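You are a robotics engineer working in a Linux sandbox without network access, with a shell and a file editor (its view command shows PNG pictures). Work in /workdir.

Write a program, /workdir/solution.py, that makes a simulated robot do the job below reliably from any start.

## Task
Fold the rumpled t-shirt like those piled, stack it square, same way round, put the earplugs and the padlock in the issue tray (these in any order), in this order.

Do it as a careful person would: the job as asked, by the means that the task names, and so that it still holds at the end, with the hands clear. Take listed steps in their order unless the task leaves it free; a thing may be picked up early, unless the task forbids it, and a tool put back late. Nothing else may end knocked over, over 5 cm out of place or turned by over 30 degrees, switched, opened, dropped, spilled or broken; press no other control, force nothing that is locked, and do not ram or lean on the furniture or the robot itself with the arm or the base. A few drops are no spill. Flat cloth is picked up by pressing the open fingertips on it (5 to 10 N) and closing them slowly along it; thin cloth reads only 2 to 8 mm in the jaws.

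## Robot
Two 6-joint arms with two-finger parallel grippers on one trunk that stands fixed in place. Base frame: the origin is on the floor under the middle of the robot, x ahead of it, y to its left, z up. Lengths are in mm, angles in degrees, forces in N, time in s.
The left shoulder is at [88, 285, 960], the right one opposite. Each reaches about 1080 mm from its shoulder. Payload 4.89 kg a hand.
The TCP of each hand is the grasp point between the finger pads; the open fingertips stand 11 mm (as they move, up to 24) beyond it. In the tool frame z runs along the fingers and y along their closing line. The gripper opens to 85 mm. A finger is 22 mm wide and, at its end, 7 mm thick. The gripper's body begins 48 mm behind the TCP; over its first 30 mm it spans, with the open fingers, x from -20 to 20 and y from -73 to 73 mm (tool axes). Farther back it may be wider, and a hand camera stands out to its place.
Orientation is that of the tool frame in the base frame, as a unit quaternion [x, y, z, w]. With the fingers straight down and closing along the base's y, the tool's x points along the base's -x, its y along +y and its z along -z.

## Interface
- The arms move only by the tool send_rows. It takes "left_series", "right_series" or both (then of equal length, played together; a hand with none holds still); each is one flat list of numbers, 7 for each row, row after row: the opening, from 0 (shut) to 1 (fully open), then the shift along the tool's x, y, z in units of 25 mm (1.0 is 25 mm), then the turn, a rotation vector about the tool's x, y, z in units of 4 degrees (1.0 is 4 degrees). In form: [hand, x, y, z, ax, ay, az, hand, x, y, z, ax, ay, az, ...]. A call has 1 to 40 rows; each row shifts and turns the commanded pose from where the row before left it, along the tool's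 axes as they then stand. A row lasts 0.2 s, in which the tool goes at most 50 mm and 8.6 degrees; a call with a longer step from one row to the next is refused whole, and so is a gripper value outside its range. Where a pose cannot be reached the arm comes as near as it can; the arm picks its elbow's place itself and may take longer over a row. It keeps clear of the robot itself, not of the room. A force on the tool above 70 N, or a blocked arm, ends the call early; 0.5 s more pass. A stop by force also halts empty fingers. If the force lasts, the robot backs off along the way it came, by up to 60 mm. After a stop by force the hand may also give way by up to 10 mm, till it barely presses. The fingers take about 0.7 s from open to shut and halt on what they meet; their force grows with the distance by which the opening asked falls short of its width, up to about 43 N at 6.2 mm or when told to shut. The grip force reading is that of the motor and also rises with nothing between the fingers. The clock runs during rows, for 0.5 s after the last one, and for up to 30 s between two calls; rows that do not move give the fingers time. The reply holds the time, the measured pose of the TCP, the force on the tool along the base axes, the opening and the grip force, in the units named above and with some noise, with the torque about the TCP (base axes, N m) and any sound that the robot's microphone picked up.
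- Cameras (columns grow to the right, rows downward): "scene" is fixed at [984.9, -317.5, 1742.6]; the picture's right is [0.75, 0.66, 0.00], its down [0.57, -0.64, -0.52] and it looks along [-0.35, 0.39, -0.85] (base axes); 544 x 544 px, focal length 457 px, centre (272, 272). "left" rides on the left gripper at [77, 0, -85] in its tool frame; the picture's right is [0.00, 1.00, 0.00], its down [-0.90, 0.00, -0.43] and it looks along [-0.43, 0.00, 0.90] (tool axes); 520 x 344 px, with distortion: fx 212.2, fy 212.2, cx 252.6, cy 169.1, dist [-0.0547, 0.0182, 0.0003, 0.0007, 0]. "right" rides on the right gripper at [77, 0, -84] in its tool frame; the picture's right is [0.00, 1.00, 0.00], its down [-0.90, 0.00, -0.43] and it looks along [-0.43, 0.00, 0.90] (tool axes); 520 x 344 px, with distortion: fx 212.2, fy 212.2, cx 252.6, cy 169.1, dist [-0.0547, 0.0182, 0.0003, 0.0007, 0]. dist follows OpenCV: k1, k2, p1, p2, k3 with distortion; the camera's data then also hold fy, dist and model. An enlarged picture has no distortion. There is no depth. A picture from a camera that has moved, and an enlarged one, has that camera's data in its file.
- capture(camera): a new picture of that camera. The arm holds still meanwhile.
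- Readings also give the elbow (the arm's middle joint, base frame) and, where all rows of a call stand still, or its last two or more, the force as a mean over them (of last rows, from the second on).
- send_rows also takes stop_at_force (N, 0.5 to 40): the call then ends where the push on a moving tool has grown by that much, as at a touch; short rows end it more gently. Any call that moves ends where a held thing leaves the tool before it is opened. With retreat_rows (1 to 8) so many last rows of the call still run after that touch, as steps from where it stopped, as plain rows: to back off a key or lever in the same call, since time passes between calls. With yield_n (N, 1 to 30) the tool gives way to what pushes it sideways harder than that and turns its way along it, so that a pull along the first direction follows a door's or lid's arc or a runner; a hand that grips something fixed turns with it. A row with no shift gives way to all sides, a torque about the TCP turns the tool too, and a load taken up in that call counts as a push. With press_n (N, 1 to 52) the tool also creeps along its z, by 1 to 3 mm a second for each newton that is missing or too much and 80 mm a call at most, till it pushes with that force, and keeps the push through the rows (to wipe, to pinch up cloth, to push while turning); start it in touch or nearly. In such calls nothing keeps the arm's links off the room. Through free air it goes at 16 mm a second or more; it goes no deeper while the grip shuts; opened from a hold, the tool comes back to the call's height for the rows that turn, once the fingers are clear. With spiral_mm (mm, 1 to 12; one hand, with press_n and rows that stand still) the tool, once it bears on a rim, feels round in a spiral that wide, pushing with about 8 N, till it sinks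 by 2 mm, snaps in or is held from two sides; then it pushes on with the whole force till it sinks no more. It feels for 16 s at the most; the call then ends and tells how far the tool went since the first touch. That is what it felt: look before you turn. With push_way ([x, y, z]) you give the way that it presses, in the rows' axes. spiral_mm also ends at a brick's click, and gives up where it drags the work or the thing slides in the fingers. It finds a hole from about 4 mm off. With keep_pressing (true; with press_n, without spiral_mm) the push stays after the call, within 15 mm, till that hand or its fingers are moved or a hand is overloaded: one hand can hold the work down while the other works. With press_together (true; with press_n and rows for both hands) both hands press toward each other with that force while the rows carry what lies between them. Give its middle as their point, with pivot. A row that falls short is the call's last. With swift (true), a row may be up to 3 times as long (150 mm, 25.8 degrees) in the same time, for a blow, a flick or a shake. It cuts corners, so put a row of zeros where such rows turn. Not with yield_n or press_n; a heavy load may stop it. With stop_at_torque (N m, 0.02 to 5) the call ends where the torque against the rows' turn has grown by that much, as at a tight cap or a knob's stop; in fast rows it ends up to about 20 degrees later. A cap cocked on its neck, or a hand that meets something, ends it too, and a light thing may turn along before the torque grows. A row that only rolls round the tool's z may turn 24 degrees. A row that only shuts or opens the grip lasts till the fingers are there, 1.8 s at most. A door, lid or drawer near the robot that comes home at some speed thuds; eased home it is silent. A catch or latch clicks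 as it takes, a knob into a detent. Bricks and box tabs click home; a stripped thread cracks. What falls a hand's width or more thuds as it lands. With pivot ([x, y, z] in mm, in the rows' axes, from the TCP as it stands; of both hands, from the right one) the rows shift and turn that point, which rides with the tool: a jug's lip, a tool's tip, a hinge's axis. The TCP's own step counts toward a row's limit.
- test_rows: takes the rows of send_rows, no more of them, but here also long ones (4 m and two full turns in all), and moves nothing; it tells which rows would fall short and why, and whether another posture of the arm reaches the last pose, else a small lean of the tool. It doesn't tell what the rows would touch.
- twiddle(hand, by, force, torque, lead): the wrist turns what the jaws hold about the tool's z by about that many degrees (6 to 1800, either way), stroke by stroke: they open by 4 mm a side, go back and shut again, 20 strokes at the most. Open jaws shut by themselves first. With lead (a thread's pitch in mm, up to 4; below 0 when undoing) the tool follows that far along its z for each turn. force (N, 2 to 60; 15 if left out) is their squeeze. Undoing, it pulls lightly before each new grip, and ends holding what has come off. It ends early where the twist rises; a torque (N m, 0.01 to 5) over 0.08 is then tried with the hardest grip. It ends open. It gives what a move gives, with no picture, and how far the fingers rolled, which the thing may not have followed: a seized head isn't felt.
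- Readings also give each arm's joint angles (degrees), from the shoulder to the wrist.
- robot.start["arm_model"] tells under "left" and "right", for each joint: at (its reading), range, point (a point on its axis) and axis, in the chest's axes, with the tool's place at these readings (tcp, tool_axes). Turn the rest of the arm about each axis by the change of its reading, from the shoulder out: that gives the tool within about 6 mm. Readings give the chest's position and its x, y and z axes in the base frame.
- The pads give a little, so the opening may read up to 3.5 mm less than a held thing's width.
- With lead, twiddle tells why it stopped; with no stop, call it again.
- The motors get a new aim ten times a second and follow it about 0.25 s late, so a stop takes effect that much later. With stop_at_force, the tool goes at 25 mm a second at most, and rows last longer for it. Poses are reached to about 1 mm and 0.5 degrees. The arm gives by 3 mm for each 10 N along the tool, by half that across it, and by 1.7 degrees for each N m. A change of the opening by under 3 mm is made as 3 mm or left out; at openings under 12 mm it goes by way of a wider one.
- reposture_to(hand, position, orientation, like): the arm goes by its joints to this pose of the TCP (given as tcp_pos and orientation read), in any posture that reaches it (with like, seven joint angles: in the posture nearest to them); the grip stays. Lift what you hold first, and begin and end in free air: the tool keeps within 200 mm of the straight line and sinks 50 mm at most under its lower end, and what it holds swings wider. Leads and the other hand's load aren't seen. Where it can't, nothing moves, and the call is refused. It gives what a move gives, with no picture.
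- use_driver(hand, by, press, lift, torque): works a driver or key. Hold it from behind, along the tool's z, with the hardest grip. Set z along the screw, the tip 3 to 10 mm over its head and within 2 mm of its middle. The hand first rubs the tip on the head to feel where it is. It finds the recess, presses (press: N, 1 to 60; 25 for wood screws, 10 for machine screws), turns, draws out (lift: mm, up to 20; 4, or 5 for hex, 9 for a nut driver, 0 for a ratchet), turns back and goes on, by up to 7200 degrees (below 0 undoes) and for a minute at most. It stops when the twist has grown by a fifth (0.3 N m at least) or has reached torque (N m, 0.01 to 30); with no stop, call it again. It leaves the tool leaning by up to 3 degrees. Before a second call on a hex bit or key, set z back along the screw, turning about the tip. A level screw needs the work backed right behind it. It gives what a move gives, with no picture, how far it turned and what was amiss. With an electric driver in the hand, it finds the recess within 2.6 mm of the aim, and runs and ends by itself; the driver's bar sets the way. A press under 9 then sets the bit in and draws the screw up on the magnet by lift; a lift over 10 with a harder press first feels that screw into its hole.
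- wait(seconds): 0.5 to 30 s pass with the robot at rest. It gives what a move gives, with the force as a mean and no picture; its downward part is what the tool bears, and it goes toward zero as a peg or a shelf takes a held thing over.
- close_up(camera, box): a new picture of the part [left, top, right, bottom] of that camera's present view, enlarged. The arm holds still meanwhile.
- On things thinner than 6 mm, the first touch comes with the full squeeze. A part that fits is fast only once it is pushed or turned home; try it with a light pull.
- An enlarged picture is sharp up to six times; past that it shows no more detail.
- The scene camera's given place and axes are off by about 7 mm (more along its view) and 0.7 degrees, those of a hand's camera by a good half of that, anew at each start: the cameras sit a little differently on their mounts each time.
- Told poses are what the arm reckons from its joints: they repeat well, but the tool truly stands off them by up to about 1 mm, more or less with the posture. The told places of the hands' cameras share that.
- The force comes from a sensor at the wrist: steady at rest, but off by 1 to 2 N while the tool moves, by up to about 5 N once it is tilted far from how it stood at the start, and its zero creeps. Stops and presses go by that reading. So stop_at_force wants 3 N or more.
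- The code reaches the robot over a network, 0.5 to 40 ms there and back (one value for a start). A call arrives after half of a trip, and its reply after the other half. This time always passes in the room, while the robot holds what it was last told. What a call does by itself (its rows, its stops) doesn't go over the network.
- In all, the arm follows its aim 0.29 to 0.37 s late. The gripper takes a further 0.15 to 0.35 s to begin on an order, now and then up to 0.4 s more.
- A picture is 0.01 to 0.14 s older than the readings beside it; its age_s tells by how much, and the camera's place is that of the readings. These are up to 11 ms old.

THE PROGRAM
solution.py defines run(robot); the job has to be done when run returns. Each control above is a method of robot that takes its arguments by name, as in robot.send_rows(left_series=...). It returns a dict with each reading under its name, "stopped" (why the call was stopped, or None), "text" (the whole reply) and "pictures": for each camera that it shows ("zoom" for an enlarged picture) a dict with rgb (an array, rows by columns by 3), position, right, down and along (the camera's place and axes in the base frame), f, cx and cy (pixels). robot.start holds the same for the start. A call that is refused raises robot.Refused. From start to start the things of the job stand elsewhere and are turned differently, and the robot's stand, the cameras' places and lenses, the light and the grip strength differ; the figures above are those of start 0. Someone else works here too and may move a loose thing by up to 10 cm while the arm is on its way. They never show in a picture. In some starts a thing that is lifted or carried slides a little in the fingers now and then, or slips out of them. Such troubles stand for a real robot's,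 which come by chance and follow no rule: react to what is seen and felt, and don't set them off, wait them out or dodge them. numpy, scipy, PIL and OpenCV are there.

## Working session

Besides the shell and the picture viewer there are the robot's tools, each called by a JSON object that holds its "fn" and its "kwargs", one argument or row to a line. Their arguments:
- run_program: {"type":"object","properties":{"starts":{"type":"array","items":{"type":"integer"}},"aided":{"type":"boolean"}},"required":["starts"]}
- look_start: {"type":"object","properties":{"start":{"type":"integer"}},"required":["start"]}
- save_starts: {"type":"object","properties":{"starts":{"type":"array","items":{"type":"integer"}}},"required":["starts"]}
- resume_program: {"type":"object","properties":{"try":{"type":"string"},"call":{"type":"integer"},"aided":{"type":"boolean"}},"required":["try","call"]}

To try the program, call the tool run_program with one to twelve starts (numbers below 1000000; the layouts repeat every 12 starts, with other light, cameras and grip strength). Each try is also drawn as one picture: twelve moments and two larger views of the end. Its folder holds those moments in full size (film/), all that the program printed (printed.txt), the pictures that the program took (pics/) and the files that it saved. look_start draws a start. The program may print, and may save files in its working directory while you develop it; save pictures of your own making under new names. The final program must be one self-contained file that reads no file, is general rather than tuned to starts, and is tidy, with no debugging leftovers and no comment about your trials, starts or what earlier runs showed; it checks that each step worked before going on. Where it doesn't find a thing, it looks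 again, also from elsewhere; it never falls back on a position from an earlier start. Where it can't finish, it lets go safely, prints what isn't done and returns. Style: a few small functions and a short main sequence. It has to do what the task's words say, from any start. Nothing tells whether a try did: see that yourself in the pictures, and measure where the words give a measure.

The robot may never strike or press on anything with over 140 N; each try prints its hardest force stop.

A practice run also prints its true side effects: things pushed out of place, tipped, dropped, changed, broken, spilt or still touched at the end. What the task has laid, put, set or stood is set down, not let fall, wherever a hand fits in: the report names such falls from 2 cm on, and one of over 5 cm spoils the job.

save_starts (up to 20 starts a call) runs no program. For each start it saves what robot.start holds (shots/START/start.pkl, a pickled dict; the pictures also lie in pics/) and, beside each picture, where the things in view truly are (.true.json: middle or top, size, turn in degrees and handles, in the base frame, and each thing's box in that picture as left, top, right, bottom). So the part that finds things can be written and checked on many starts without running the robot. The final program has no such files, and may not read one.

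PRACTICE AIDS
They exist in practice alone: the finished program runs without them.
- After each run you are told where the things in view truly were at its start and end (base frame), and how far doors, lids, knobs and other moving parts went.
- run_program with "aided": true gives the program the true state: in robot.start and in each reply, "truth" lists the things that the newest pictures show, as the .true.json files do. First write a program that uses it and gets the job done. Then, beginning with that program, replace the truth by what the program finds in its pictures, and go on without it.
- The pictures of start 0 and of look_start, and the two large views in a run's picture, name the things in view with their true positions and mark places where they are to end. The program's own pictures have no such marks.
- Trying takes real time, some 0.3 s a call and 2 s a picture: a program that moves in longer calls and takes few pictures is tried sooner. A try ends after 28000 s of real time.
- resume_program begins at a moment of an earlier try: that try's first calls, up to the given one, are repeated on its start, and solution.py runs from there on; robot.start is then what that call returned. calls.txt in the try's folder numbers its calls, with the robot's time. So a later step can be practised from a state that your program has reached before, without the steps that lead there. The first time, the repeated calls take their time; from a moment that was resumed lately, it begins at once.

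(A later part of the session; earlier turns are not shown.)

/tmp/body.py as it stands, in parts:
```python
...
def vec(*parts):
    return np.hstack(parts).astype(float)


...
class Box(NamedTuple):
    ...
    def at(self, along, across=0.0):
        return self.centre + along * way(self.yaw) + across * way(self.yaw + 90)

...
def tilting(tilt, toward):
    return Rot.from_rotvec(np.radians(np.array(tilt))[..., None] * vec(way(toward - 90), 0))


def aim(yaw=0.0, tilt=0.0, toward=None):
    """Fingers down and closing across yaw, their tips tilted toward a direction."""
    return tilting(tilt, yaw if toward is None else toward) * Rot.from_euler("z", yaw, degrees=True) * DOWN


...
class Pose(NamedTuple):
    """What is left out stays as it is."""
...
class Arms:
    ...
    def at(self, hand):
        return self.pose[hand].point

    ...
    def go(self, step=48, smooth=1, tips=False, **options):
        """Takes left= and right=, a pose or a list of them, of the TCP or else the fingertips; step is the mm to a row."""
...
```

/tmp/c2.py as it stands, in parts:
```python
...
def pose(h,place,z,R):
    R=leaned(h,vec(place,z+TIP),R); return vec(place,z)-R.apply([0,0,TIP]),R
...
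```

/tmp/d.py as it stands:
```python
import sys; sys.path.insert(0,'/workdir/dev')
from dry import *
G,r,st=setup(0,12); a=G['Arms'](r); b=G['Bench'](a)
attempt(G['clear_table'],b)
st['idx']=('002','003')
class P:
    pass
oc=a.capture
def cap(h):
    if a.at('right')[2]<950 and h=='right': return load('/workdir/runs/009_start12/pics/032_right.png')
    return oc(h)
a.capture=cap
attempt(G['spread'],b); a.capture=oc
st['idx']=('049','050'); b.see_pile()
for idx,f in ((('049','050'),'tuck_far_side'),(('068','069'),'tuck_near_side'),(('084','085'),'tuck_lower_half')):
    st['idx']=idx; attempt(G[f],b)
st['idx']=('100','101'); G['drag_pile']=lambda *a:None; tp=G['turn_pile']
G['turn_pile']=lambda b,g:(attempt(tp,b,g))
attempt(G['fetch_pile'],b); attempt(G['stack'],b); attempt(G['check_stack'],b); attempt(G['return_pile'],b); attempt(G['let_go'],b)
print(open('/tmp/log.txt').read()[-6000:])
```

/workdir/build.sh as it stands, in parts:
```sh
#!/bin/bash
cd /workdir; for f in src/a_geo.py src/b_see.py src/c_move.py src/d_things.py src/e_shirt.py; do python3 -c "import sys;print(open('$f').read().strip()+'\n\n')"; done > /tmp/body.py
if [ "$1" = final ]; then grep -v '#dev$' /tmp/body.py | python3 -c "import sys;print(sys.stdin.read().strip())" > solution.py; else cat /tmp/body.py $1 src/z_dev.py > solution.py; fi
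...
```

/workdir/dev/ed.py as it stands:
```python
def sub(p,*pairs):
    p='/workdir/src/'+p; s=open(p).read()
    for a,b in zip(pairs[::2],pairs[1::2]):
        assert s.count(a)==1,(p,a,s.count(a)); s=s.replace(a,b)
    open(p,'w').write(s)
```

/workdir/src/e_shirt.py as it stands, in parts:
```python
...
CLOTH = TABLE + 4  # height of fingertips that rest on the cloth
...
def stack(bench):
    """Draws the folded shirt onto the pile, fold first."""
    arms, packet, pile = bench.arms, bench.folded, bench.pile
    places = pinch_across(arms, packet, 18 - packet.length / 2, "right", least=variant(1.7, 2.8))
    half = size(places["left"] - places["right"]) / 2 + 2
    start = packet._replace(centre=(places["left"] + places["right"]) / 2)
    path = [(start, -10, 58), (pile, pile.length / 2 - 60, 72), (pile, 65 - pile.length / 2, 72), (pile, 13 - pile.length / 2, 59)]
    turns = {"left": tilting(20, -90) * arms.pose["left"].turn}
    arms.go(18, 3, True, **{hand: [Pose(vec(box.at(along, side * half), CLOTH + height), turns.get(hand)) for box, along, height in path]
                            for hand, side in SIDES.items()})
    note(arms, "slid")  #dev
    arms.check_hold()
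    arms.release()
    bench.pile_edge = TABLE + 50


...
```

```bash
cd /workdir; cat src/c_move.py; cat src/a_geo.py
```

```text
# ---------------------------------------------------------------- moving

class Pose(NamedTuple):
    """What is left out stays as it is."""
    point: np.ndarray = None
    turn: Rot = None
    opening: float = None


def between(a, b, share):
    turn = a.turn * Rot.from_rotvec((a.turn.inv() * b.turn).as_rotvec() * share)
    return Pose(a.point + (b.point - a.point) * share, turn, a.opening + (b.opening - a.opening) * share)


def resampled(paths, step):
    """The hands' paths cut into rows of at most step mm, in time with each other."""
    rows = {hand: path[:1] for hand, path in paths.items()}
    for leg in zip(*(zip(path, path[1:]) for path in paths.values())):
        count = max(max(size(b.point - a.point) / step, np.degrees((a.turn.inv() * b.turn).magnitude()) / 8.4, 1) for a, b in leg)
        count = int(np.ceil(count - 1e-6))
        for hand, (a, b) in zip(paths, leg):
            rows[hand] += [between(a, b, i / count) for i in range(1, count + 1)]
    return rows


def smoothed(path, span):
    path = path[:1] * (span - 1) + path + path[-1:] * (span - 1)
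    windows = (zip(*path[i:i + span]) for i in range(len(path) - span + 1))
    return [Pose(np.mean(points, 0), Rot.concatenate(turns).mean(), openings[-1]) for points, turns, openings in windows]


class Arms:
    """Moves the hands through poses in the base frame."""

    def __init__(self, robot):
        self.robot, self.reply = robot, robot.start
        self.pose = {hand: Pose(opening=min(1.0, self.width(hand) / 85)) for hand in HANDS}
        self.wanted = {}  # each hand's turn before it was leaned for reach
        self.sync(HANDS)

    def width(self, hand):
        return self.reply[hand + "_gripper_width"]

    def at(self, hand):
        return self.pose[hand].point

    def tip(self, hand):
        return self.at(hand) + self.pose[hand].turn.apply([0, 0, TIP])

    def sync(self, hands):
        for hand in hands:
            self.wanted[hand] = Rot.from_quat(self.reply[hand + "_orientation"])
            self.pose[hand] = Pose(vec(self.reply[hand + "_tcp_pos"]), self.wanted[hand], self.pose[hand].opening)

    def play(self, paths, **options):
        """Sends the poses as rows; tells whether a touch that was asked for ended them."""
        for first in range(0, max(map(len, paths.values())), 40):
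            series = {}
            for hand, path in paths.items():
                rows = []
                for pose in path[first:first + 40]:
                    back = self.pose[hand].turn.inv()
                    rows += [pose.opening, *back.apply(pose.point - self.at(hand)) / 25, *(back * pose.turn).as_rotvec(degrees=True) / 4]
                    self.pose[hand] = pose
                series[hand + "_series"] = [float(number) for number in rows]
            self.reply = self.robot.send_rows(**series, **options)
            note_reply(self.reply, options)  #dev
            stopped = self.reply["stopped"]
            short = max(size(self.at(hand) - self.reply[hand + "_tcp_pos"]) for hand in paths) > 18
            if stopped or short or "press_n" in options:
                self.sync(paths)
            if stopped and "left the tool" in stopped and all(self.pose[hand].opening for hand in paths):
                done = first + int(re.search(r"row (\d+)", stopped)[1]) - 1
                rest = resampled({hand: [self.pose[hand]] + path[done:] for hand, path in paths.items()}, 49)
                return self.play(rest, **options)  # open fingers only came off something they rested on
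            if stopped and "stop_at_force" in options:
                return True
            if stopped or (short and "press_n" not in options):
                raise Failed(stopped or "a pose is out of reach")
        return False

    def go(self, step=48, smooth=1, tips=False, **options):
        """Takes left= and right=, a pose or a list of them, of the TCP or else the fingertips; step is the mm to a row."""
        paths, offset = {}, vec(0, 0, TIP * tips)
        for hand in [hand for hand in HANDS if hand in options]:
            goals = options.pop(hand)
            path = [Pose(self.tip(hand) if tips else self.at(hand), self.wanted[hand], self.pose[hand].opening)]
            for goal in goals if isinstance(goals, list) else [goals]:
                path.append(Pose(*(old if new is None else new for old, new in zip(path[-1], goal))))
            paths[hand], self.wanted[hand] = path, path[-1].turn
        for hand, path in resampled(paths, step).items():
            rows = [row._replace(turn=leaned(hand, row.point + offset, row.turn)) for row in smoothed(path, smooth)[1:]]
            paths[hand] = [self.pose[hand]] + [row._replace(point=row.point - row.turn.apply(offset)) for row in rows]
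        return self.play({hand: path[1:] for hand, path in resampled(paths, 49).items()}, **options)

    def shift(self, step=48, **options):
        """Like go, but left= and right= are shifts from where the hands are."""
        return self.go(step, **{key: Pose(self.at(key) + value) if key in HANDS else value for key, value in options.items()})

    def lower(self, hand, z, force=4):
        """Lowers the hand to z; tells whether it touched something on the way."""
        return self.go(5, stop_at_force=force, **{hand: Pose(vec(self.at(hand)[:2], z))})

    def release(self, hands=HANDS, opening=0.4, rise=70):
        self.go(**{hand: Pose(opening=opening) for hand in hands})
        self.shift(25, **{hand: vec(0, 0, rise) for hand in hands})

    def capture(self, hand):
        reply = self.robot.capture(camera=hand)
        note_reply(reply)  #dev
        return reply["pictures"][hand]

    def look(self, left=330, right=-330):
        """Pictures of the table from above, taken at these y."""
        places = {"left": left, "right": right}
        clear = {hand: np.maximum(self.at(hand), (0, least, TABLE + 150)) for hand, least in zip(HANDS, (-150, -900))}
        self.go(**{hand: [Pose(clear[hand]), Pose(vec(690, y, TABLE + 515), aim(0, 5), 1)] for hand, y in places.items()})
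        self.sync(HANDS)
        return [self.capture(hand) for hand in HANDS]

    def search(self, find, what, left=330, right=-330):
        """Looks, from other places too, until find gives something."""
        for aside in (0, 120, -120):
            found = find(self.look(left + aside, right + aside))
            if found is not None:
                return found
        raise Failed(f"{what} cannot be seen")

    def pinch(self, spots, opening=0.5, slide=(0, 0), above=24, again=3, least=1.7, tries=2):
        """Presses the open fingertips on the cloth and shuts them; spots gives each hand a place, a yaw and a tilt."""
        turns = {hand: leaned(hand, vec(place, TABLE + above + TIP), aim(yaw, tilt), yaw) for hand, (place, yaw, tilt) in spots.items()}
        self.go(tips=True, **{hand: [Pose(vec(place, TABLE + z), turns[hand], opening) for z in (110, above)] for hand, (place, *_) in spots.items()})
        for hand in spots:
            self.lower(hand, TABLE + 8)
        note(self, "touch")  #dev
        shares = [(1 / 3, opening), (2 / 3, opening), (1, opening)] * bool(np.any(slide)) + [(1, 0)]
        self.play({hand: [Pose(self.at(hand) + share * vec(slide, 0), self.pose[hand].turn, wide) for share, wide in shares]
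                   for hand in spots}, press_n=7)
        note(self, "shut")  #dev
        for _ in range(again):  # fingers that halted early on the cloth shut fully the next time
            slack = [hand for hand in spots if self.reply[hand + "_gripper_force"] < 13]
            if slack:
                self.play({hand: [self.pose[hand]._replace(opening=wide) for wide in (0.12, 0)] for hand in slack})
                note(self, "again")  #dev
        thin = {hand: (self.tip(hand)[:2], *spot[1:]) for hand, spot in spots.items() if self.width(hand) < least}
        if thin and tries:  # the fingers missed the lower layers
            self.release(thin, opening + 0.15, 20)
            self.pinch(thin, opening + 0.15, above=above, again=again, least=least, tries=tries - 1)
        self.check_hold(spots)

    def drag(self, places, shift, top, force):
        """Presses the open fingertips on what lies at that height and draws it along."""
        self.go(**{hand: [Pose(vec(place, top + 120), aim(), 1), Pose(vec(place, top + 35))] for hand, place in places.items()})
        if not all(self.lower(hand, top - 5) for hand in places):
            raise Failed("there is nothing under the fingers")
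        count = int(size(shift) / 16) + 1
        self.play({hand: [self.pose[hand]._replace(point=self.at(hand) + vec(shift, 0) * max(i, 0) / count) for i in range(-2, count + 1)]
                   for hand in places}, press_n=force)
        note(self, "dragged")  #dev

    def check_hold(self, hands=HANDS, least=1.0):
        for hand in hands:
            if self.width(hand) < least:
                raise Failed(f"the {hand} hand holds nothing")

    def stretch(self):
        """Pulls the cloth between the hands taut; returns its length."""
        out = self.at("left") - self.at("right")
        out /= size(out)
        self.shift(4, left=44 * out, right=-44 * out, stop_at_force=4)
        note(self, "taut")  #dev
        self.check_hold()
        return size(self.at("left") - self.at("right"))
"""Fold a rumpled t-shirt, stack it on the pile, and put the earplugs and the padlock in the tray."""
import re
from contextlib import suppress
from typing import NamedTuple

import cv2
import numpy as np
from scipy import ndimage
from scipy.spatial.transform import Rotation as Rot

HANDS = ("left", "right")
SIDES = {"left": 1, "right": -1}
TABLE = 740.0  # height of the table top
TABLE_LENGTH = 1400
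TIP = 22  # from the TCP to the tips of the shut fingers
DOWN = Rot.from_quat([0, 1, 0, 0])


class Failed(Exception):
    """A step could not be done."""


def expect(what, value, low, high):
    if not low <= value <= high:
        raise Failed(f"{what} is {value:.0f} mm, not {low:.0f} to {high:.0f}")


# ---------------------------------------------------------------- geometry

def vec(*parts):
    return np.hstack(parts).astype(float)


def size(v):
    return float(np.linalg.norm(v))


def way(degrees):
    return vec(np.cos(np.radians(degrees)), np.sin(np.radians(degrees)))


def angle(v):
    return float(np.degrees(np.arctan2(v[1], v[0])))


def wrap(degrees, period=180):
    return (degrees + period / 2) % period - period / 2


class Box(NamedTuple):
    """A rectangle on the table; its length lies along yaw."""
    centre: np.ndarray
    yaw: float
    length: float
    width: float

    def at(self, along, across=0.0):
        return self.centre + along * way(self.yaw) + across * way(self.yaw + 90)

    def corners(self):
        return np.array([self.at(a * self.length / 2, b * self.width / 2) for a in (-1, 1) for b in (-1, 1)])

    def local(self, points):
        return (points - self.centre) @ np.array([way(self.yaw), way(self.yaw + 90)]).T


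def tilting(tilt, toward):
    return Rot.from_rotvec(np.radians(np.array(tilt))[..., None] * vec(way(toward - 90), 0))


def aim(yaw=0.0, tilt=0.0, toward=None):
    """Fingers down and closing across yaw, their tips tilted toward a direction."""
    return tilting(tilt, yaw if toward is None else toward) * Rot.from_euler("z", yaw, degrees=True) * DOWN


def arm_root(hand):
    return vec(60, 420 if hand == "left" else -420, 960)


def heading(hand, point):
    return angle(point[:2] - arm_root(hand)[:2])


def leaned(hand, point, turn, toward=None):
    """The turn, tilted just as far as the arm needs to reach the point."""
    turns = tilting(np.arange(86.0), heading(hand, point) if toward is None else toward) * turn
    fingers = turns.apply([0, 0, 1])
    wrist = point - 242 * fingers - arm_root(hand)
    swing = np.arctan2(wrist[:, 1], wrist[:, 0])
    swing += np.sign(arm_root(hand)[1]) * np.arcsin(134 / np.hypot(wrist[:, 0], wrist[:, 1]))
    normal = np.stack([-np.sin(swing), np.cos(swing), 0 * swing], 1)
    link = np.cross(fingers, normal)
    wrist -= 100 * link / np.linalg.norm(link, axis=1, keepdims=True)
    stretch = np.sqrt((wrist ** 2).sum(1) - (wrist * normal).sum(1) ** 2)
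    return turns[int(np.argmin(np.maximum(stretch, 795)))]
```

```bash
cd /workdir; python3 - <<'E'
import sys; sys.path.insert(0,'dev')
from ed import sub
sub('e_shirt.py','''turns = {"left": tilting(20, -90) * arms.pose["left"].turn}
    arms.go(18, 3, True, **{hand: [Pose(vec(box.at(along, side * half), CLOTH + height), turns.get(hand))''','''turns = {"left": tilting(20, -90) * arms.pose["left"].turn, "right": aim(packet.yaw - 70, 15)}
    arms.go(18, 3, True, **{hand: [Pose(vec(box.at(along, side * half), CLOTH + height), turns[hand])''')
E
./build.sh; python3 /tmp/d.py 2>&1 | tail -15; cat src/b_see.py
```

```text
927 solution.py
    packet own [[758, 264, 743], [861, 79, 755], [821, 199, 741], [827, 369, 741]] neck [894, 227, 742] open 0.26 top 804.0 corners [[944, 380, 748], [797, 382, 749], [842, -127, 754], [895, -108, 762]]
#140 t=191.4 w=5 packet (centre=([808., 206.]), yaw=89.3, length=(373.8), width=(266.0))
#144 t=201.0 w=5 squeezed | l [924, -209, 773] F[0, 0, 0] w25.5 g20 | r [979, -525, 774] F[0, 0, 0] w25.5 g20
#145 t=208.3 w=5 turned | l [644, -205, 773] F[0, 0, 0] w25.5 g20 | r [964, -225, 776] F[0, 0, 0] w25.5 g20
#149 t=213.3 w=5 pile (centre=([ 994., -371.]), yaw=7.8, length=357.9, width=291.2)
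#149 t=213.3 w=5 goal (centre=([ 804., -187.]), yaw=89.3, length=360.2, width=290.4)
#152 t=222.0 w=5 touch | l [692, 43, 748] F[0, 0, 0] w42.5 g20 | r [904, 34, 748] F[0, 0, 0] w42.5 g20
#153 t=222.7 w=5 shut | l [692, 43, 748] F[0, 0, 0] w3 g20 | r [904, 34, 748] F[0, 0, 0] w3 g20
#155 t=235.1 w=5 slid | l [804, -280, 818] F[0, 0, 0] w3 g20 | r [839, -500, 824] F[0, 0, 0] w3 g20
#160 t=240.8 w=5 pile (centre=([ 977., -359.]), yaw=7.8, length=341.2, width=277.9)
    stacked own [[758, 264, 743], [861, 79, 755], [821, 199, 741], [827, 369, 741]] neck [894, 227, 742] open 0.26 top 804.0 corners [[944, 380, 748], [797, 382, 749], [842, -127, 754], [895, -108, 762]]
#164 t=241.7 w=6 pile (centre=([ 977., -359.]), yaw=7.8, length=341.2, width=277.9)
    back own [[758, 264, 743], [861, 79, 755], [821, 199, 741], [827, 369, 741]] neck [894, 227, 742] open 0.26 top 804.0
    home own [[758, 264, 743], [861, 79, 755], [821, 199, 741], [827, 369, 741]] neck [894, 227, 742] open 0.26 top 804.0 corners [[944, 380, 748], [797, 382, 749], [842, -127, 754], [895, -108, 762]]

# ---------------------------------------------------------------- seeing

CELL = 2
GRID = np.stack(np.meshgrid(np.arange(440, 1400, CELL), np.arange(-900, 960, CELL), indexing="ij"), -1).astype(float)
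X, Y = GRID[..., 0], GRID[..., 1]


def balanced(rgb):
    """The colours without the camera's cast: what is nearly grey becomes grey."""
    rgb = rgb.astype(np.float32) + 1
    red, blue = rgb[..., 0], rgb[..., 2]
    greys = rgb[(red < 1.3 * blue) & (blue < 1.8 * red) & (red > 40) & (rgb.max(2) < 245)]
    return rgb / np.median(greys / greys.mean(1, keepdims=True), axis=0) if len(greys) > 500 else rgb


def top_view(picture, z):
    """The picture laid onto the level plane at height z; zero where it does not see."""
    rays = np.dstack([GRID, np.full_like(X, z)]) - picture["position"]
    depth = np.maximum(rays @ picture["along"], 1)
    x, y = rays @ picture["right"] / depth, rays @ picture["down"] / depth
    if picture.get("dist") is not None:
        k1, k2, p1, p2, k3 = picture["dist"]
        r2 = np.minimum(x * x + y * y, 4)
        k = 1 + k1 * r2 + k2 * r2 ** 2 + k3 * r2 ** 3
        x, y = x * k + 2 * p1 * x * y + p2 * (r2 + 2 * x * x), y * k + p1 * (r2 + 2 * y * y) + 2 * p2 * x * y
    column = picture["cx"] - 0.5 + picture["f"] * x
    row = picture["cy"] - 0.5 + picture.get("fy", picture["f"]) * y
    return cv2.remap(balanced(picture["rgb"]), column.astype(np.float32), row.astype(np.float32), cv2.INTER_LINEAR)


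def mosaic(pictures, z):
    """One top view in which each place is taken from the camera nearest to it."""
    views = np.array([top_view(p, z) for p in pictures], np.float32)
    nearest = np.argmin([abs(Y - p["position"][1]) for p in pictures], axis=0)
    return cv2.GaussianBlur(np.take_along_axis(views, nearest[None, ..., None], 0)[0], (0, 0), 0.8)


def coloured(view, colour):
    red, green, blue = np.moveaxis(view, 2, 0)
    if colour == "blue":
        return (blue - red > 0.3 * blue + 4) & (blue - green > 0.15 * blue)
    low, high, least = {"red": (-0.4, 0.19, 0.16), "orange": (0.2, 0.52, 0.42), "yellow": (0.6, 1.15, 0.3)}[colour]
    warmth = red - blue
    return (warmth > least * red + 6) & (green - blue > low * warmth) & (green - blue < high * warmth)


def blobs(mask, least):
    """The patches of the mask that cover at least so many mm2, largest first."""
    labels, _ = ndimage.label(ndimage.binary_opening(mask, iterations=2))
    areas = np.bincount(labels.ravel())[1:] * CELL ** 2
    return [ndimage.binary_fill_holes(labels == i + 1) for i in np.argsort(-areas) if areas[i] >= least]


def box_of(mask, near=0.0):
    """The least rectangle round the mask, with the yaw of its longer side taken close to near."""
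    centre, (a, b), yaw = cv2.minAreaRect(GRID[mask].astype(np.float32))
    return Box(vec(centre), near + wrap(yaw + 90 * (b > a) - near), max(a, b) + CELL, min(a, b) + CELL)


def spanning(mask, box):
    """The box, its two ends moved to those of the mask."""
    low, high = np.percentile(box.local(GRID[mask])[:, 0], (0.3, 99.7))
    return box._replace(centre=box.at((low + high) / 2), length=high - low + 2 * CELL)


def strip_of(mask):
    """The rectangle of folded cloth that lies lengthwise to the left, judged by its long sides."""
    columns = np.flatnonzero(mask.any(0) & (Y[0] > Y[mask].min() + 40) & (Y[0] < Y[mask].max() - 70))
    near, far = np.array([X[mask[:, j], j][[0, -1]] for j in columns]).T
    slope, middle = np.polyfit(Y[0, columns], (near + far) / 2, 1)
    return spanning(mask, Box(vec(middle, 0), angle((slope, 1)), 0, np.median(far - near) + CELL))


def long_axis(mask):
    """The mask's middle and the direction, to the left, in which it is longest."""
    axis = np.linalg.eigh(np.cov(GRID[mask].T))[1][:, 1]
    return Box(GRID[mask].mean(0), angle(axis) % 180, 0, 0)


def step_strength(pictures, axis, region):
    """For each place along an axis, how clear a straight step between greys crosses the region there."""
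    view = mosaic(pictures, TABLE)
    grey = (view.min(2) > 0) & (view.max(2) < 1.45 * view.min(2))
    region = region & ndimage.binary_erosion(grey, iterations=8)
    slope = ndimage.gaussian_filter(np.gradient(np.log(view + 10), axis=axis), (1 + 4 * axis, 5 - 4 * axis, 0))
    strength = (np.sqrt(np.linalg.norm(slope, axis=2)) * region).sum(1 - axis) / np.maximum(region.sum(1 - axis), 60)
    return np.maximum(strength - ndimage.percentile_filter(strength, 35, 25), 0)


def find_table(pictures, scene, pile):
    """The x of the table's front edge and the y of its right end, which lie just beyond the pile."""
    xs, ys, (near, right) = X[:, 0], Y[0], pile.corners().min(0)
    roughly = ndimage.maximum_filter(step_strength([scene], 0, abs(Y) < 550), 21)
    front = xs[np.argmax(step_strength(pictures, 0, abs(Y) < 550) * roughly * (xs < near))]
    steps = ndimage.gaussian_filter1d(np.sqrt(step_strength(pictures, 1, (X > front + 10) & (X < front + 330))), 3)
    apart = TABLE_LENGTH // CELL
    return float(front), float(ys[np.argmax((steps[:-apart] + steps[apart:]) * (abs(ys[:-apart] - right + 100) < 70))])


def find_pile(pictures, last=None, region=True, z=TABLE + 24):
    """The pile's outline, its yaw toward the collar: the squarest patch of cloth, or that nearest its last place."""
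    patches = blobs(coloured(mosaic(pictures, z), "orange") & region, 60000)
    boxes = [box_of(patch, last.yaw if last else 0) for patch in patches]
    fills = [patch.sum() * CELL ** 2 / (box.length * box.width) for patch, box in zip(patches, boxes)]
    boxes = [(size(box.centre - last.centre) if last else -fill, box) for box, fill in zip(boxes, fills) if fill > 0.78]
    return min(boxes, key=lambda pair: pair[0])[1] if boxes else None


def find_tray(pictures):
    patches = blobs(coloured(mosaic(pictures, TABLE + 30), "blue") & (X < 1200), 12000)
    return next((box for box in map(box_of, patches) if 170 < box.length < 250 and 120 < box.width < 200), None)


def find_item(pictures, colour, region):
    """The outline of the thing of that colour, its length toward the padlock's shackle."""
    view = mosaic(pictures, TABLE + 20)
    for cloth in blobs(coloured(view, "orange"), 20000):
        region = region & ~cloth
    patches = blobs(ndimage.binary_closing(coloured(view, colour), iterations=2) & region, 500)
    box = next((box for box in map(box_of, patches) if box.length < 90 and box.width > 17), None)
    if box is None or colour != "red":
        return box
    grey = np.log(mosaic(pictures, TABLE + 11).mean(2) + 10)
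    bare = (view.min(2) > 0) & ~ndimage.binary_dilation(view[..., 0] > 1.4 * view[..., 2], iterations=3)
    busy = np.hypot(*np.gradient(grey)) * bare

    def shackle(turn):
        along, across = np.moveaxis(box._replace(yaw=box.yaw + turn).local(GRID), 2, 0)
        return np.percentile(busy[(along > 26) & (along < 54) & (abs(across) < 17)], 60)

    return box._replace(yaw=box.yaw + max((0, 90, 180, 270), key=shackle))


def ends(mask, point, direction):
    """The two ends of the longest stretch of a line that lies in the mask."""
    steps = np.arange(-900.0, 900.0)
    cells = (point + steps[:, None] * direction - GRID[0, 0]) / CELL
    labels, count = ndimage.label(ndimage.binary_closing(ndimage.map_coordinates(mask, cells.T, order=0), np.ones(25)))
    if not count:
        raise Failed("the shirt is not where it was laid")
    steps = steps[labels == 1 + np.argmax(np.bincount(labels)[1:])]
    return point + steps[0] * direction, point + steps[-1] * direction


def far_edge(mask, low, high):
    """A point on the mask's far edge between two y, and the edge's direction to the left."""
    points = np.array([(X[mask[:, j], j].max() + 1, Y[0, j]) for j in np.flatnonzero(mask.any(0)) if low < Y[0, j] < high])
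    if len(points) < 60:
        raise Failed("the shirt shows no straight edge")
    dx, dy, x, y = cv2.fitLine(points.astype(np.float32), cv2.DIST_WELSCH, 5, 0.01, 0.01).ravel()
    return vec(x, y), vec(dx, dy) * np.sign(dy)
```

{"fn": "run_program", "kwargs": {
  "starts": [96,97,98,99,100,101,102,103,104,105,106,107],
  "aided": true
}}

```text
start 96: the program ran to its end; ended at 498 s after 301 calls; force stops 0; side effects: none; picture: runs/025_start96/film.png
truly, at the start (base frame, mm): rumpled orange t-shirt middle [859.0, 139.0, 759.0], its own corners (two of the hem, then the upper outer ends) [[758.0, 264.0, 743.0], [861.0, 79.0, 755.0], [821.0, 199.0, 741.0], [827.0, 369.0, 741.0]], the middle of its top edge [894.0, 227.0, 742.0], 26% lying open; earplugs middle [666.0, -253.0, 751.0], turned -71.0 degrees; issue tray top [812.0, 546.0, 744.0], turned -70.0 degrees; padlock middle [685.0, -85.0, 750.0], turned 17.0 degrees; issue tray middle [812.0, 546.0, 757.0], turned -70.0 degrees
truly, at the end (base frame, mm): rumpled orange t-shirt middle [910.0, -354.0, 789.0], its own corners (two of the hem, then the upper outer ends) [[1005.0, -262.0, 788.0], [1059.0, -379.0, 786.0], [978.0, -280.0, 787.0], [989.0, -382.0, 791.0]], the middle of its top edge [1095.0, -357.0, 781.0], 30% lying open; earplugs middle [849.0, 556.0, 755.0], turned -71.0 degrees; issue tray top [811.0, 543.0, 744.0], turned -71.0 degrees; padlock middle [755.0, 545.0, 754.0], turned 18.0 degrees

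start 97: the program ran to its end; ended at 517 s after 298 calls; force stops 0; side effects: shirt pile was pushed out of place; picture: runs/025_start97/film.png
truly, at the start (base frame, mm): rumpled orange t-shirt middle [867.0, 0.0, 759.0], its own corners (two of the hem, then the upper outer ends) [[783.0, 136.0, 743.0], [863.0, -60.0, 755.0], [837.0, 64.0, 741.0], [865.0, 232.0, 741.0]], the middle of its top edge [913.0, 83.0, 742.0], 25% lying open; earplugs middle [752.0, -313.0, 751.0], turned -88.0 degrees; issue tray top [941.0, 336.0, 744.0], turned -92.0 degrees; padlock middle [712.0, -486.0, 750.0], turned -170.0 degrees
truly, at the end (base frame, mm): rumpled orange t-shirt middle [968.0, -529.0, 791.0], its own corners (two of the hem, then the upper outer ends) [[1092.0, -424.0, 789.0], [1113.0, -527.0, 787.0], [1044.0, -472.0, 786.0], [1029.0, -554.0, 790.0]], the middle of its top edge [1134.0, -490.0, 781.0], 28% lying open; earplugs middle [987.0, 332.0, 755.0], turned -92.0 degrees; issue tray top [936.0, 335.0, 744.0], turned -92.0 degrees; padlock middle [895.0, 322.0, 754.0], turned 178.0 degrees

start 98: the program ran to its end; ended at 515 s after 293 calls; force stops 0; side effects: none; picture: runs/025_start98/film.png
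truly, at the start (base frame, mm): rumpled orange t-shirt middle [821.0, 0.0, 759.0], its own corners (two of the hem, then the upper outer ends) [[756.0, 146.0, 743.0], [808.0, -59.0, 755.0], [800.0, 68.0, 741.0], [850.0, 230.0, 741.0]], the middle of its top edge [877.0, 75.0, 742.0], 26% lying open; earplugs middle [664.0, -359.0, 751.0], turned -95.0 degrees; issue tray top [810.0, 367.0, 744.0], turned -57.0 degrees; padlock middle [679.0, -541.0, 750.0], turned -178.0 degrees; issue tray middle [810.0, 367.0, 757.0], turned -57.0 degrees; folded orange t-shirt middle [931.0, -486.0, 769.0], turned -98.0 degrees; folded orange t-shirt middle [946.0, -497.0, 749.0], turned -101.0 degrees
truly, at the end (base frame, mm): rumpled orange t-shirt middle [937.0, -488.0, 790.0], its own corners (two of the hem, then the upper outer ends) [[1071.0, -397.0, 789.0], [1104.0, -554.0, 784.0], [994.0, -398.0, 788.0], [995.0, -529.0, 792.0]], the middle of its top edge [1113.0, -500.0, 781.0], 29% lying open; earplugs middle [847.0, 407.0, 755.0], turned -57.0 degrees; issue tray top [811.0, 373.0, 744.0], turned -56.0 degrees; padlock middle [781.0, 344.0, 754.0], turned -147.0 degrees

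start 99: the program ran to its end; ended at 510 s after 308 calls; force stops 0; side effects: none; picture: runs/025_start99/film.png
truly, at the start (base frame, mm): rumpled orange t-shirt middle [771.0, 103.0, 759.0], its own corners (two of the hem, then the upper outer ends) [[691.0, 241.0, 743.0], [764.0, 43.0, 755.0], [743.0, 168.0, 741.0], [776.0, 335.0, 741.0]], the middle of its top edge [819.0, 184.0, 742.0], 26% lying open; earplugs middle [630.0, -181.0, 751.0], turned -77.0 degrees; issue tray top [852.0, 445.0, 744.0], turned -107.0 degrees; padlock middle [636.0, -393.0, 750.0], turned -179.0 degrees; issue tray middle [852.0, 445.0, 757.0], turned -107.0 degrees
truly, at the end (base frame, mm): rumpled orange t-shirt middle [910.0, -400.0, 789.0], its own corners (two of the hem, then the upper outer ends) [[1016.0, -302.0, 788.0], [1053.0, -411.0, 786.0], [951.0, -302.0, 788.0], [979.0, -430.0, 789.0]], the middle of its top edge [1098.0, -370.0, 781.0], 30% lying open; earplugs middle [901.0, 438.0, 755.0], turned -107.0 degrees; issue tray top [848.0, 450.0, 744.0], turned -107.0 degrees; padlock middle [813.0, 447.0, 754.0], turned 163.0 degrees

start 100: the program ran to its end; ended at 524 s after 298 calls; force stops 0; side effects: none; picture: runs/025_start100/film.png
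truly, at the start (base frame, mm): rumpled orange t-shirt middle [777.0, -17.0, 759.0], its own corners (two of the hem, then the upper outer ends) [[667.0, 100.0, 743.0], [784.0, -77.0, 755.0], [735.0, 40.0, 741.0], [729.0, 210.0, 741.0]], the middle of its top edge [805.0, 73.0, 742.0], 26% lying open; earplugs middle [643.0, -306.0, 751.0], turned -99.0 degrees; issue tray top [751.0, 359.0, 744.0], turned -60.0 degrees; padlock middle [640.0, -533.0, 750.0], turned -169.0 degrees; issue tray middle [751.0, 359.0, 757.0], turned -60.0 degrees; folded orange t-shirt middle [897.0, -508.0, 769.0], turned -79.0 degrees; folded orange t-shirt middle [913.0, -506.0, 749.0], turned -81.0 degrees
truly, at the end (base frame, mm): rumpled orange t-shirt middle [880.0, -507.0, 789.0], its own corners (two of the hem, then the upper outer ends) [[993.0, -411.0, 788.0], [1020.0, -536.0, 788.0], [950.0, -433.0, 787.0], [944.0, -521.0, 788.0]], the middle of its top edge [1054.0, -443.0, 781.0], 30% lying open; earplugs middle [798.0, 377.0, 755.0], turned -60.0 degrees; issue tray top [752.0, 355.0, 744.0], turned -60.0 degrees; padlock middle [724.0, 325.0, 754.0], turned -151.0 degrees

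start 101: the program ran to its end; ended at 522 s after 316 calls; force stops 0; side effects: none; picture: runs/025_start101/film.png
truly, at the start (base frame, mm): rumpled orange t-shirt middle [726.0, 194.0, 759.0], its own corners (two of the hem, then the upper outer ends) [[620.0, 313.0, 743.0], [732.0, 133.0, 755.0], [686.0, 252.0, 741.0], [685.0, 422.0, 741.0]], the middle of its top edge [757.0, 283.0, 742.0], 26% lying open; earplugs middle [621.0, -187.0, 751.0], turned -90.0 degrees; issue tray top [769.0, 557.0, 744.0], turned -72.0 degrees; padlock middle [619.0, -295.0, 750.0], turned -178.0 degrees; folded orange t-shirt middle [860.0, -294.0, 769.0], turned -92.0 degrees; folded orange t-shirt middle [877.0, -305.0, 749.0], turned -95.0 degrees
truly, at the end (base frame, mm): rumpled orange t-shirt middle [842.0, -280.0, 791.0], its own corners (two of the hem, then the upper outer ends) [[978.0, -241.0, 788.0], [932.0, -337.0, 788.0], [941.0, -273.0, 789.0], [891.0, -313.0, 789.0]], the middle of its top edge [1021.0, -257.0, 781.0], 28% lying open; earplugs middle [810.0, 564.0, 755.0], turned -72.0 degrees; issue tray top [767.0, 556.0, 744.0], turned -72.0 degrees; padlock middle [729.0, 520.0, 754.0], turned -161.0 degrees

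start 102: the program ran to its end; ended at 479 s after 288 calls; force stops 0; side effects: none; picture: runs/025_start102/film.png
truly, at the start (base frame, mm): rumpled orange t-shirt middle [846.0, 115.0, 759.0], its own corners (two of the hem, then the upper outer ends) [[754.0, 246.0, 743.0], [844.0, 54.0, 755.0], [812.0, 177.0, 741.0], [830.0, 346.0, 741.0]], the middle of its top edge [886.0, 200.0, 742.0], 26% lying open; earplugs middle [697.0, -318.0, 751.0], turned -79.0 degrees; issue tray top [881.0, 445.0, 744.0], turned -83.0 degrees; padlock middle [707.0, -433.0, 750.0], turned 176.0 degrees
truly, at the end (base frame, mm): rumpled orange t-shirt middle [957.0, -408.0, 790.0], its own corners (two of the hem, then the upper outer ends) [[1093.0, -346.0, 788.0], [1094.0, -470.0, 788.0], [1026.0, -354.0, 788.0], [1020.0, -454.0, 789.0]], the middle of its top edge [1137.0, -426.0, 781.0], 30% lying open; earplugs middle [920.0, 457.0, 755.0], turned -83.0 degrees; issue tray top [878.0, 451.0, 744.0], turned -84.0 degrees; padlock middle [836.0, 428.0, 754.0], turned -174.0 degrees

start 103: the program ran to its end; ended at 528 s after 301 calls; force stops 0; side effects: none; picture: runs/025_start103/film.png
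truly, at the start (base frame, mm): rumpled orange t-shirt middle [792.0, 136.0, 759.0], its own corners (two of the hem, then the upper outer ends) [[678.0, 249.0, 743.0], [802.0, 76.0, 755.0], [748.0, 191.0, 741.0], [736.0, 361.0, 741.0]], the middle of its top edge [817.0, 227.0, 742.0], 25% lying open; earplugs middle [675.0, -257.0, 751.0], turned 127.0 degrees; issue tray top [770.0, 555.0, 744.0], turned -90.0 degrees; padlock middle [686.0, -355.0, 750.0], turned -174.0 degrees; folded orange t-shirt middle [922.0, -350.0, 769.0], turned -87.0 degrees; folded orange t-shirt middle [939.0, -354.0, 749.0], turned -89.0 degrees
truly, at the end (base frame, mm): rumpled orange t-shirt middle [902.0, -355.0, 790.0], its own corners (two of the hem, then the upper outer ends) [[1027.0, -275.0, 788.0], [1040.0, -398.0, 788.0], [973.0, -282.0, 789.0], [958.0, -391.0, 788.0]], the middle of its top edge [1083.0, -321.0, 781.0], 30% lying open; earplugs middle [817.0, 555.0, 755.0], turned 90.0 degrees; issue tray top [771.0, 553.0, 744.0], turned -90.0 degrees; padlock middle [728.0, 537.0, 754.0], turned 180.0 degrees

start 104: the program ran to its end; ended at 534 s after 306 calls; force stops 0; side effects: none; picture: runs/025_start104/film.png
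truly, at the start (base frame, mm): rumpled orange t-shirt middle [728.0, 80.0, 759.0], its own corners (two of the hem, then the upper outer ends) [[628.0, 205.0, 743.0], [730.0, 20.0, 755.0], [690.0, 140.0, 741.0], [698.0, 311.0, 741.0]], the middle of its top edge [763.0, 168.0, 742.0], 25% lying open; earplugs middle [663.0, -265.0, 751.0], turned -82.0 degrees; issue tray top [820.0, 431.0, 744.0], turned -93.0 degrees; padlock middle [632.0, -387.0, 750.0], turned -178.0 degrees
truly, at the end (base frame, mm): rumpled orange t-shirt middle [873.0, -372.0, 789.0], its own corners (two of the hem, then the upper outer ends) [[1002.0, -301.0, 788.0], [1004.0, -435.0, 787.0], [952.0, -319.0, 785.0], [937.0, -407.0, 788.0]], the middle of its top edge [1061.0, -370.0, 781.0], 30% lying open; earplugs middle [860.0, 430.0, 755.0], turned -95.0 degrees; issue tray top [815.0, 431.0, 744.0], turned -94.0 degrees; padlock middle [771.0, 416.0, 754.0], turned 176.0 degrees

start 105: the program ran to its end; ended at 523 s after 292 calls; force stops 0; side effects: none; picture: runs/025_start105/film.png
truly, at the start (base frame, mm): rumpled orange t-shirt middle [886.0, 98.0, 759.0], its own corners (two of the hem, then the upper outer ends) [[816.0, 242.0, 743.0], [876.0, 39.0, 755.0], [863.0, 165.0, 741.0], [908.0, 330.0, 741.0]], the middle of its top edge [940.0, 176.0, 742.0], 25% lying open; earplugs middle [723.0, -282.0, 751.0], turned -74.0 degrees; issue tray top [895.0, 442.0, 744.0], turned -113.0 degrees; padlock middle [725.0, -446.0, 750.0], turned -173.0 degrees
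truly, at the end (base frame, mm): rumpled orange t-shirt middle [987.0, -374.0, 794.0], its own corners (two of the hem, then the upper outer ends) [[1097.0, -283.0, 783.0], [1138.0, -379.0, 784.0], [1007.0, -297.0, 788.0], [1038.0, -362.0, 793.0]], the middle of its top edge [1180.0, -315.0, 781.0], 30% lying open; earplugs middle [939.0, 424.0, 755.0], turned -112.0 degrees; issue tray top [899.0, 439.0, 744.0], turned -112.0 degrees; padlock middle [851.0, 440.0, 754.0], turned 158.0 degrees

start 106: the program ran to its end; ended at 489 s after 299 calls; force stops 0; side effects: shirt pile was pushed out of place; picture: runs/025_start106/film.png
truly, at the start (base frame, mm): rumpled orange t-shirt middle [855.0, 205.0, 759.0], its own corners (two of the hem, then the upper outer ends) [[749.0, 325.0, 743.0], [860.0, 144.0, 755.0], [815.0, 263.0, 741.0], [814.0, 433.0, 741.0]], the middle of its top edge [887.0, 294.0, 742.0], 26% lying open; earplugs middle [745.0, -109.0, 751.0], turned -113.0 degrees; issue tray top [832.0, 600.0, 744.0], turned -64.0 degrees; padlock middle [762.0, -294.0, 750.0], turned 169.0 degrees
truly, at the end (base frame, mm): rumpled orange t-shirt middle [905.0, -226.0, 789.0], its own corners (two of the hem, then the upper outer ends) [[843.0, -91.0, 787.0], [963.0, -109.0, 787.0], [856.0, -153.0, 787.0], [947.0, -161.0, 789.0]], the middle of its top edge [917.0, -33.0, 781.0], 29% lying open; earplugs middle [872.0, 625.0, 755.0], turned -63.0 degrees; issue tray top [831.0, 601.0, 744.0], turned -64.0 degrees; padlock middle [799.0, 568.0, 754.0], turned -154.0 degrees
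Not done: putting the pile back: the fingers met something beside the pile

start 107: the program ran to its end; ended at 524 s after 294 calls; force stops 0; side effects: shirt pile was pushed out of place; picture: runs/025_start107/film.png
truly, at the start (base frame, mm): rumpled orange t-shirt middle [774.0, -9.0, 759.0], its own corners (two of the hem, then the upper outer ends) [[655.0, 98.0, 743.0], [787.0, -68.0, 755.0], [727.0, 44.0, 741.0], [706.0, 213.0, 741.0]], the middle of its top edge [795.0, 84.0, 742.0], 26% lying open; earplugs middle [649.0, -249.0, 751.0], turned 115.0 degrees; issue tray top [721.0, 385.0, 744.0], turned -57.0 degrees; padlock middle [628.0, -511.0, 750.0], turned 164.0 degrees; issue tray middle [721.0, 385.0, 757.0], turned -57.0 degrees
truly, at the end (base frame, mm): rumpled orange t-shirt middle [954.0, -482.0, 794.0], its own corners (two of the hem, then the upper outer ends) [[1066.0, -392.0, 783.0], [1105.0, -459.0, 783.0], [978.0, -421.0, 791.0], [1000.0, -464.0, 793.0]], the middle of its top edge [1118.0, -369.0, 787.0], 29% lying open; earplugs middle [750.0, 427.0, 755.0], turned 122.0 degrees; issue tray top [717.0, 395.0, 744.0], turned -57.0 degrees; padlock middle [684.0, 371.0, 754.0], turned -147.0 degrees
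```

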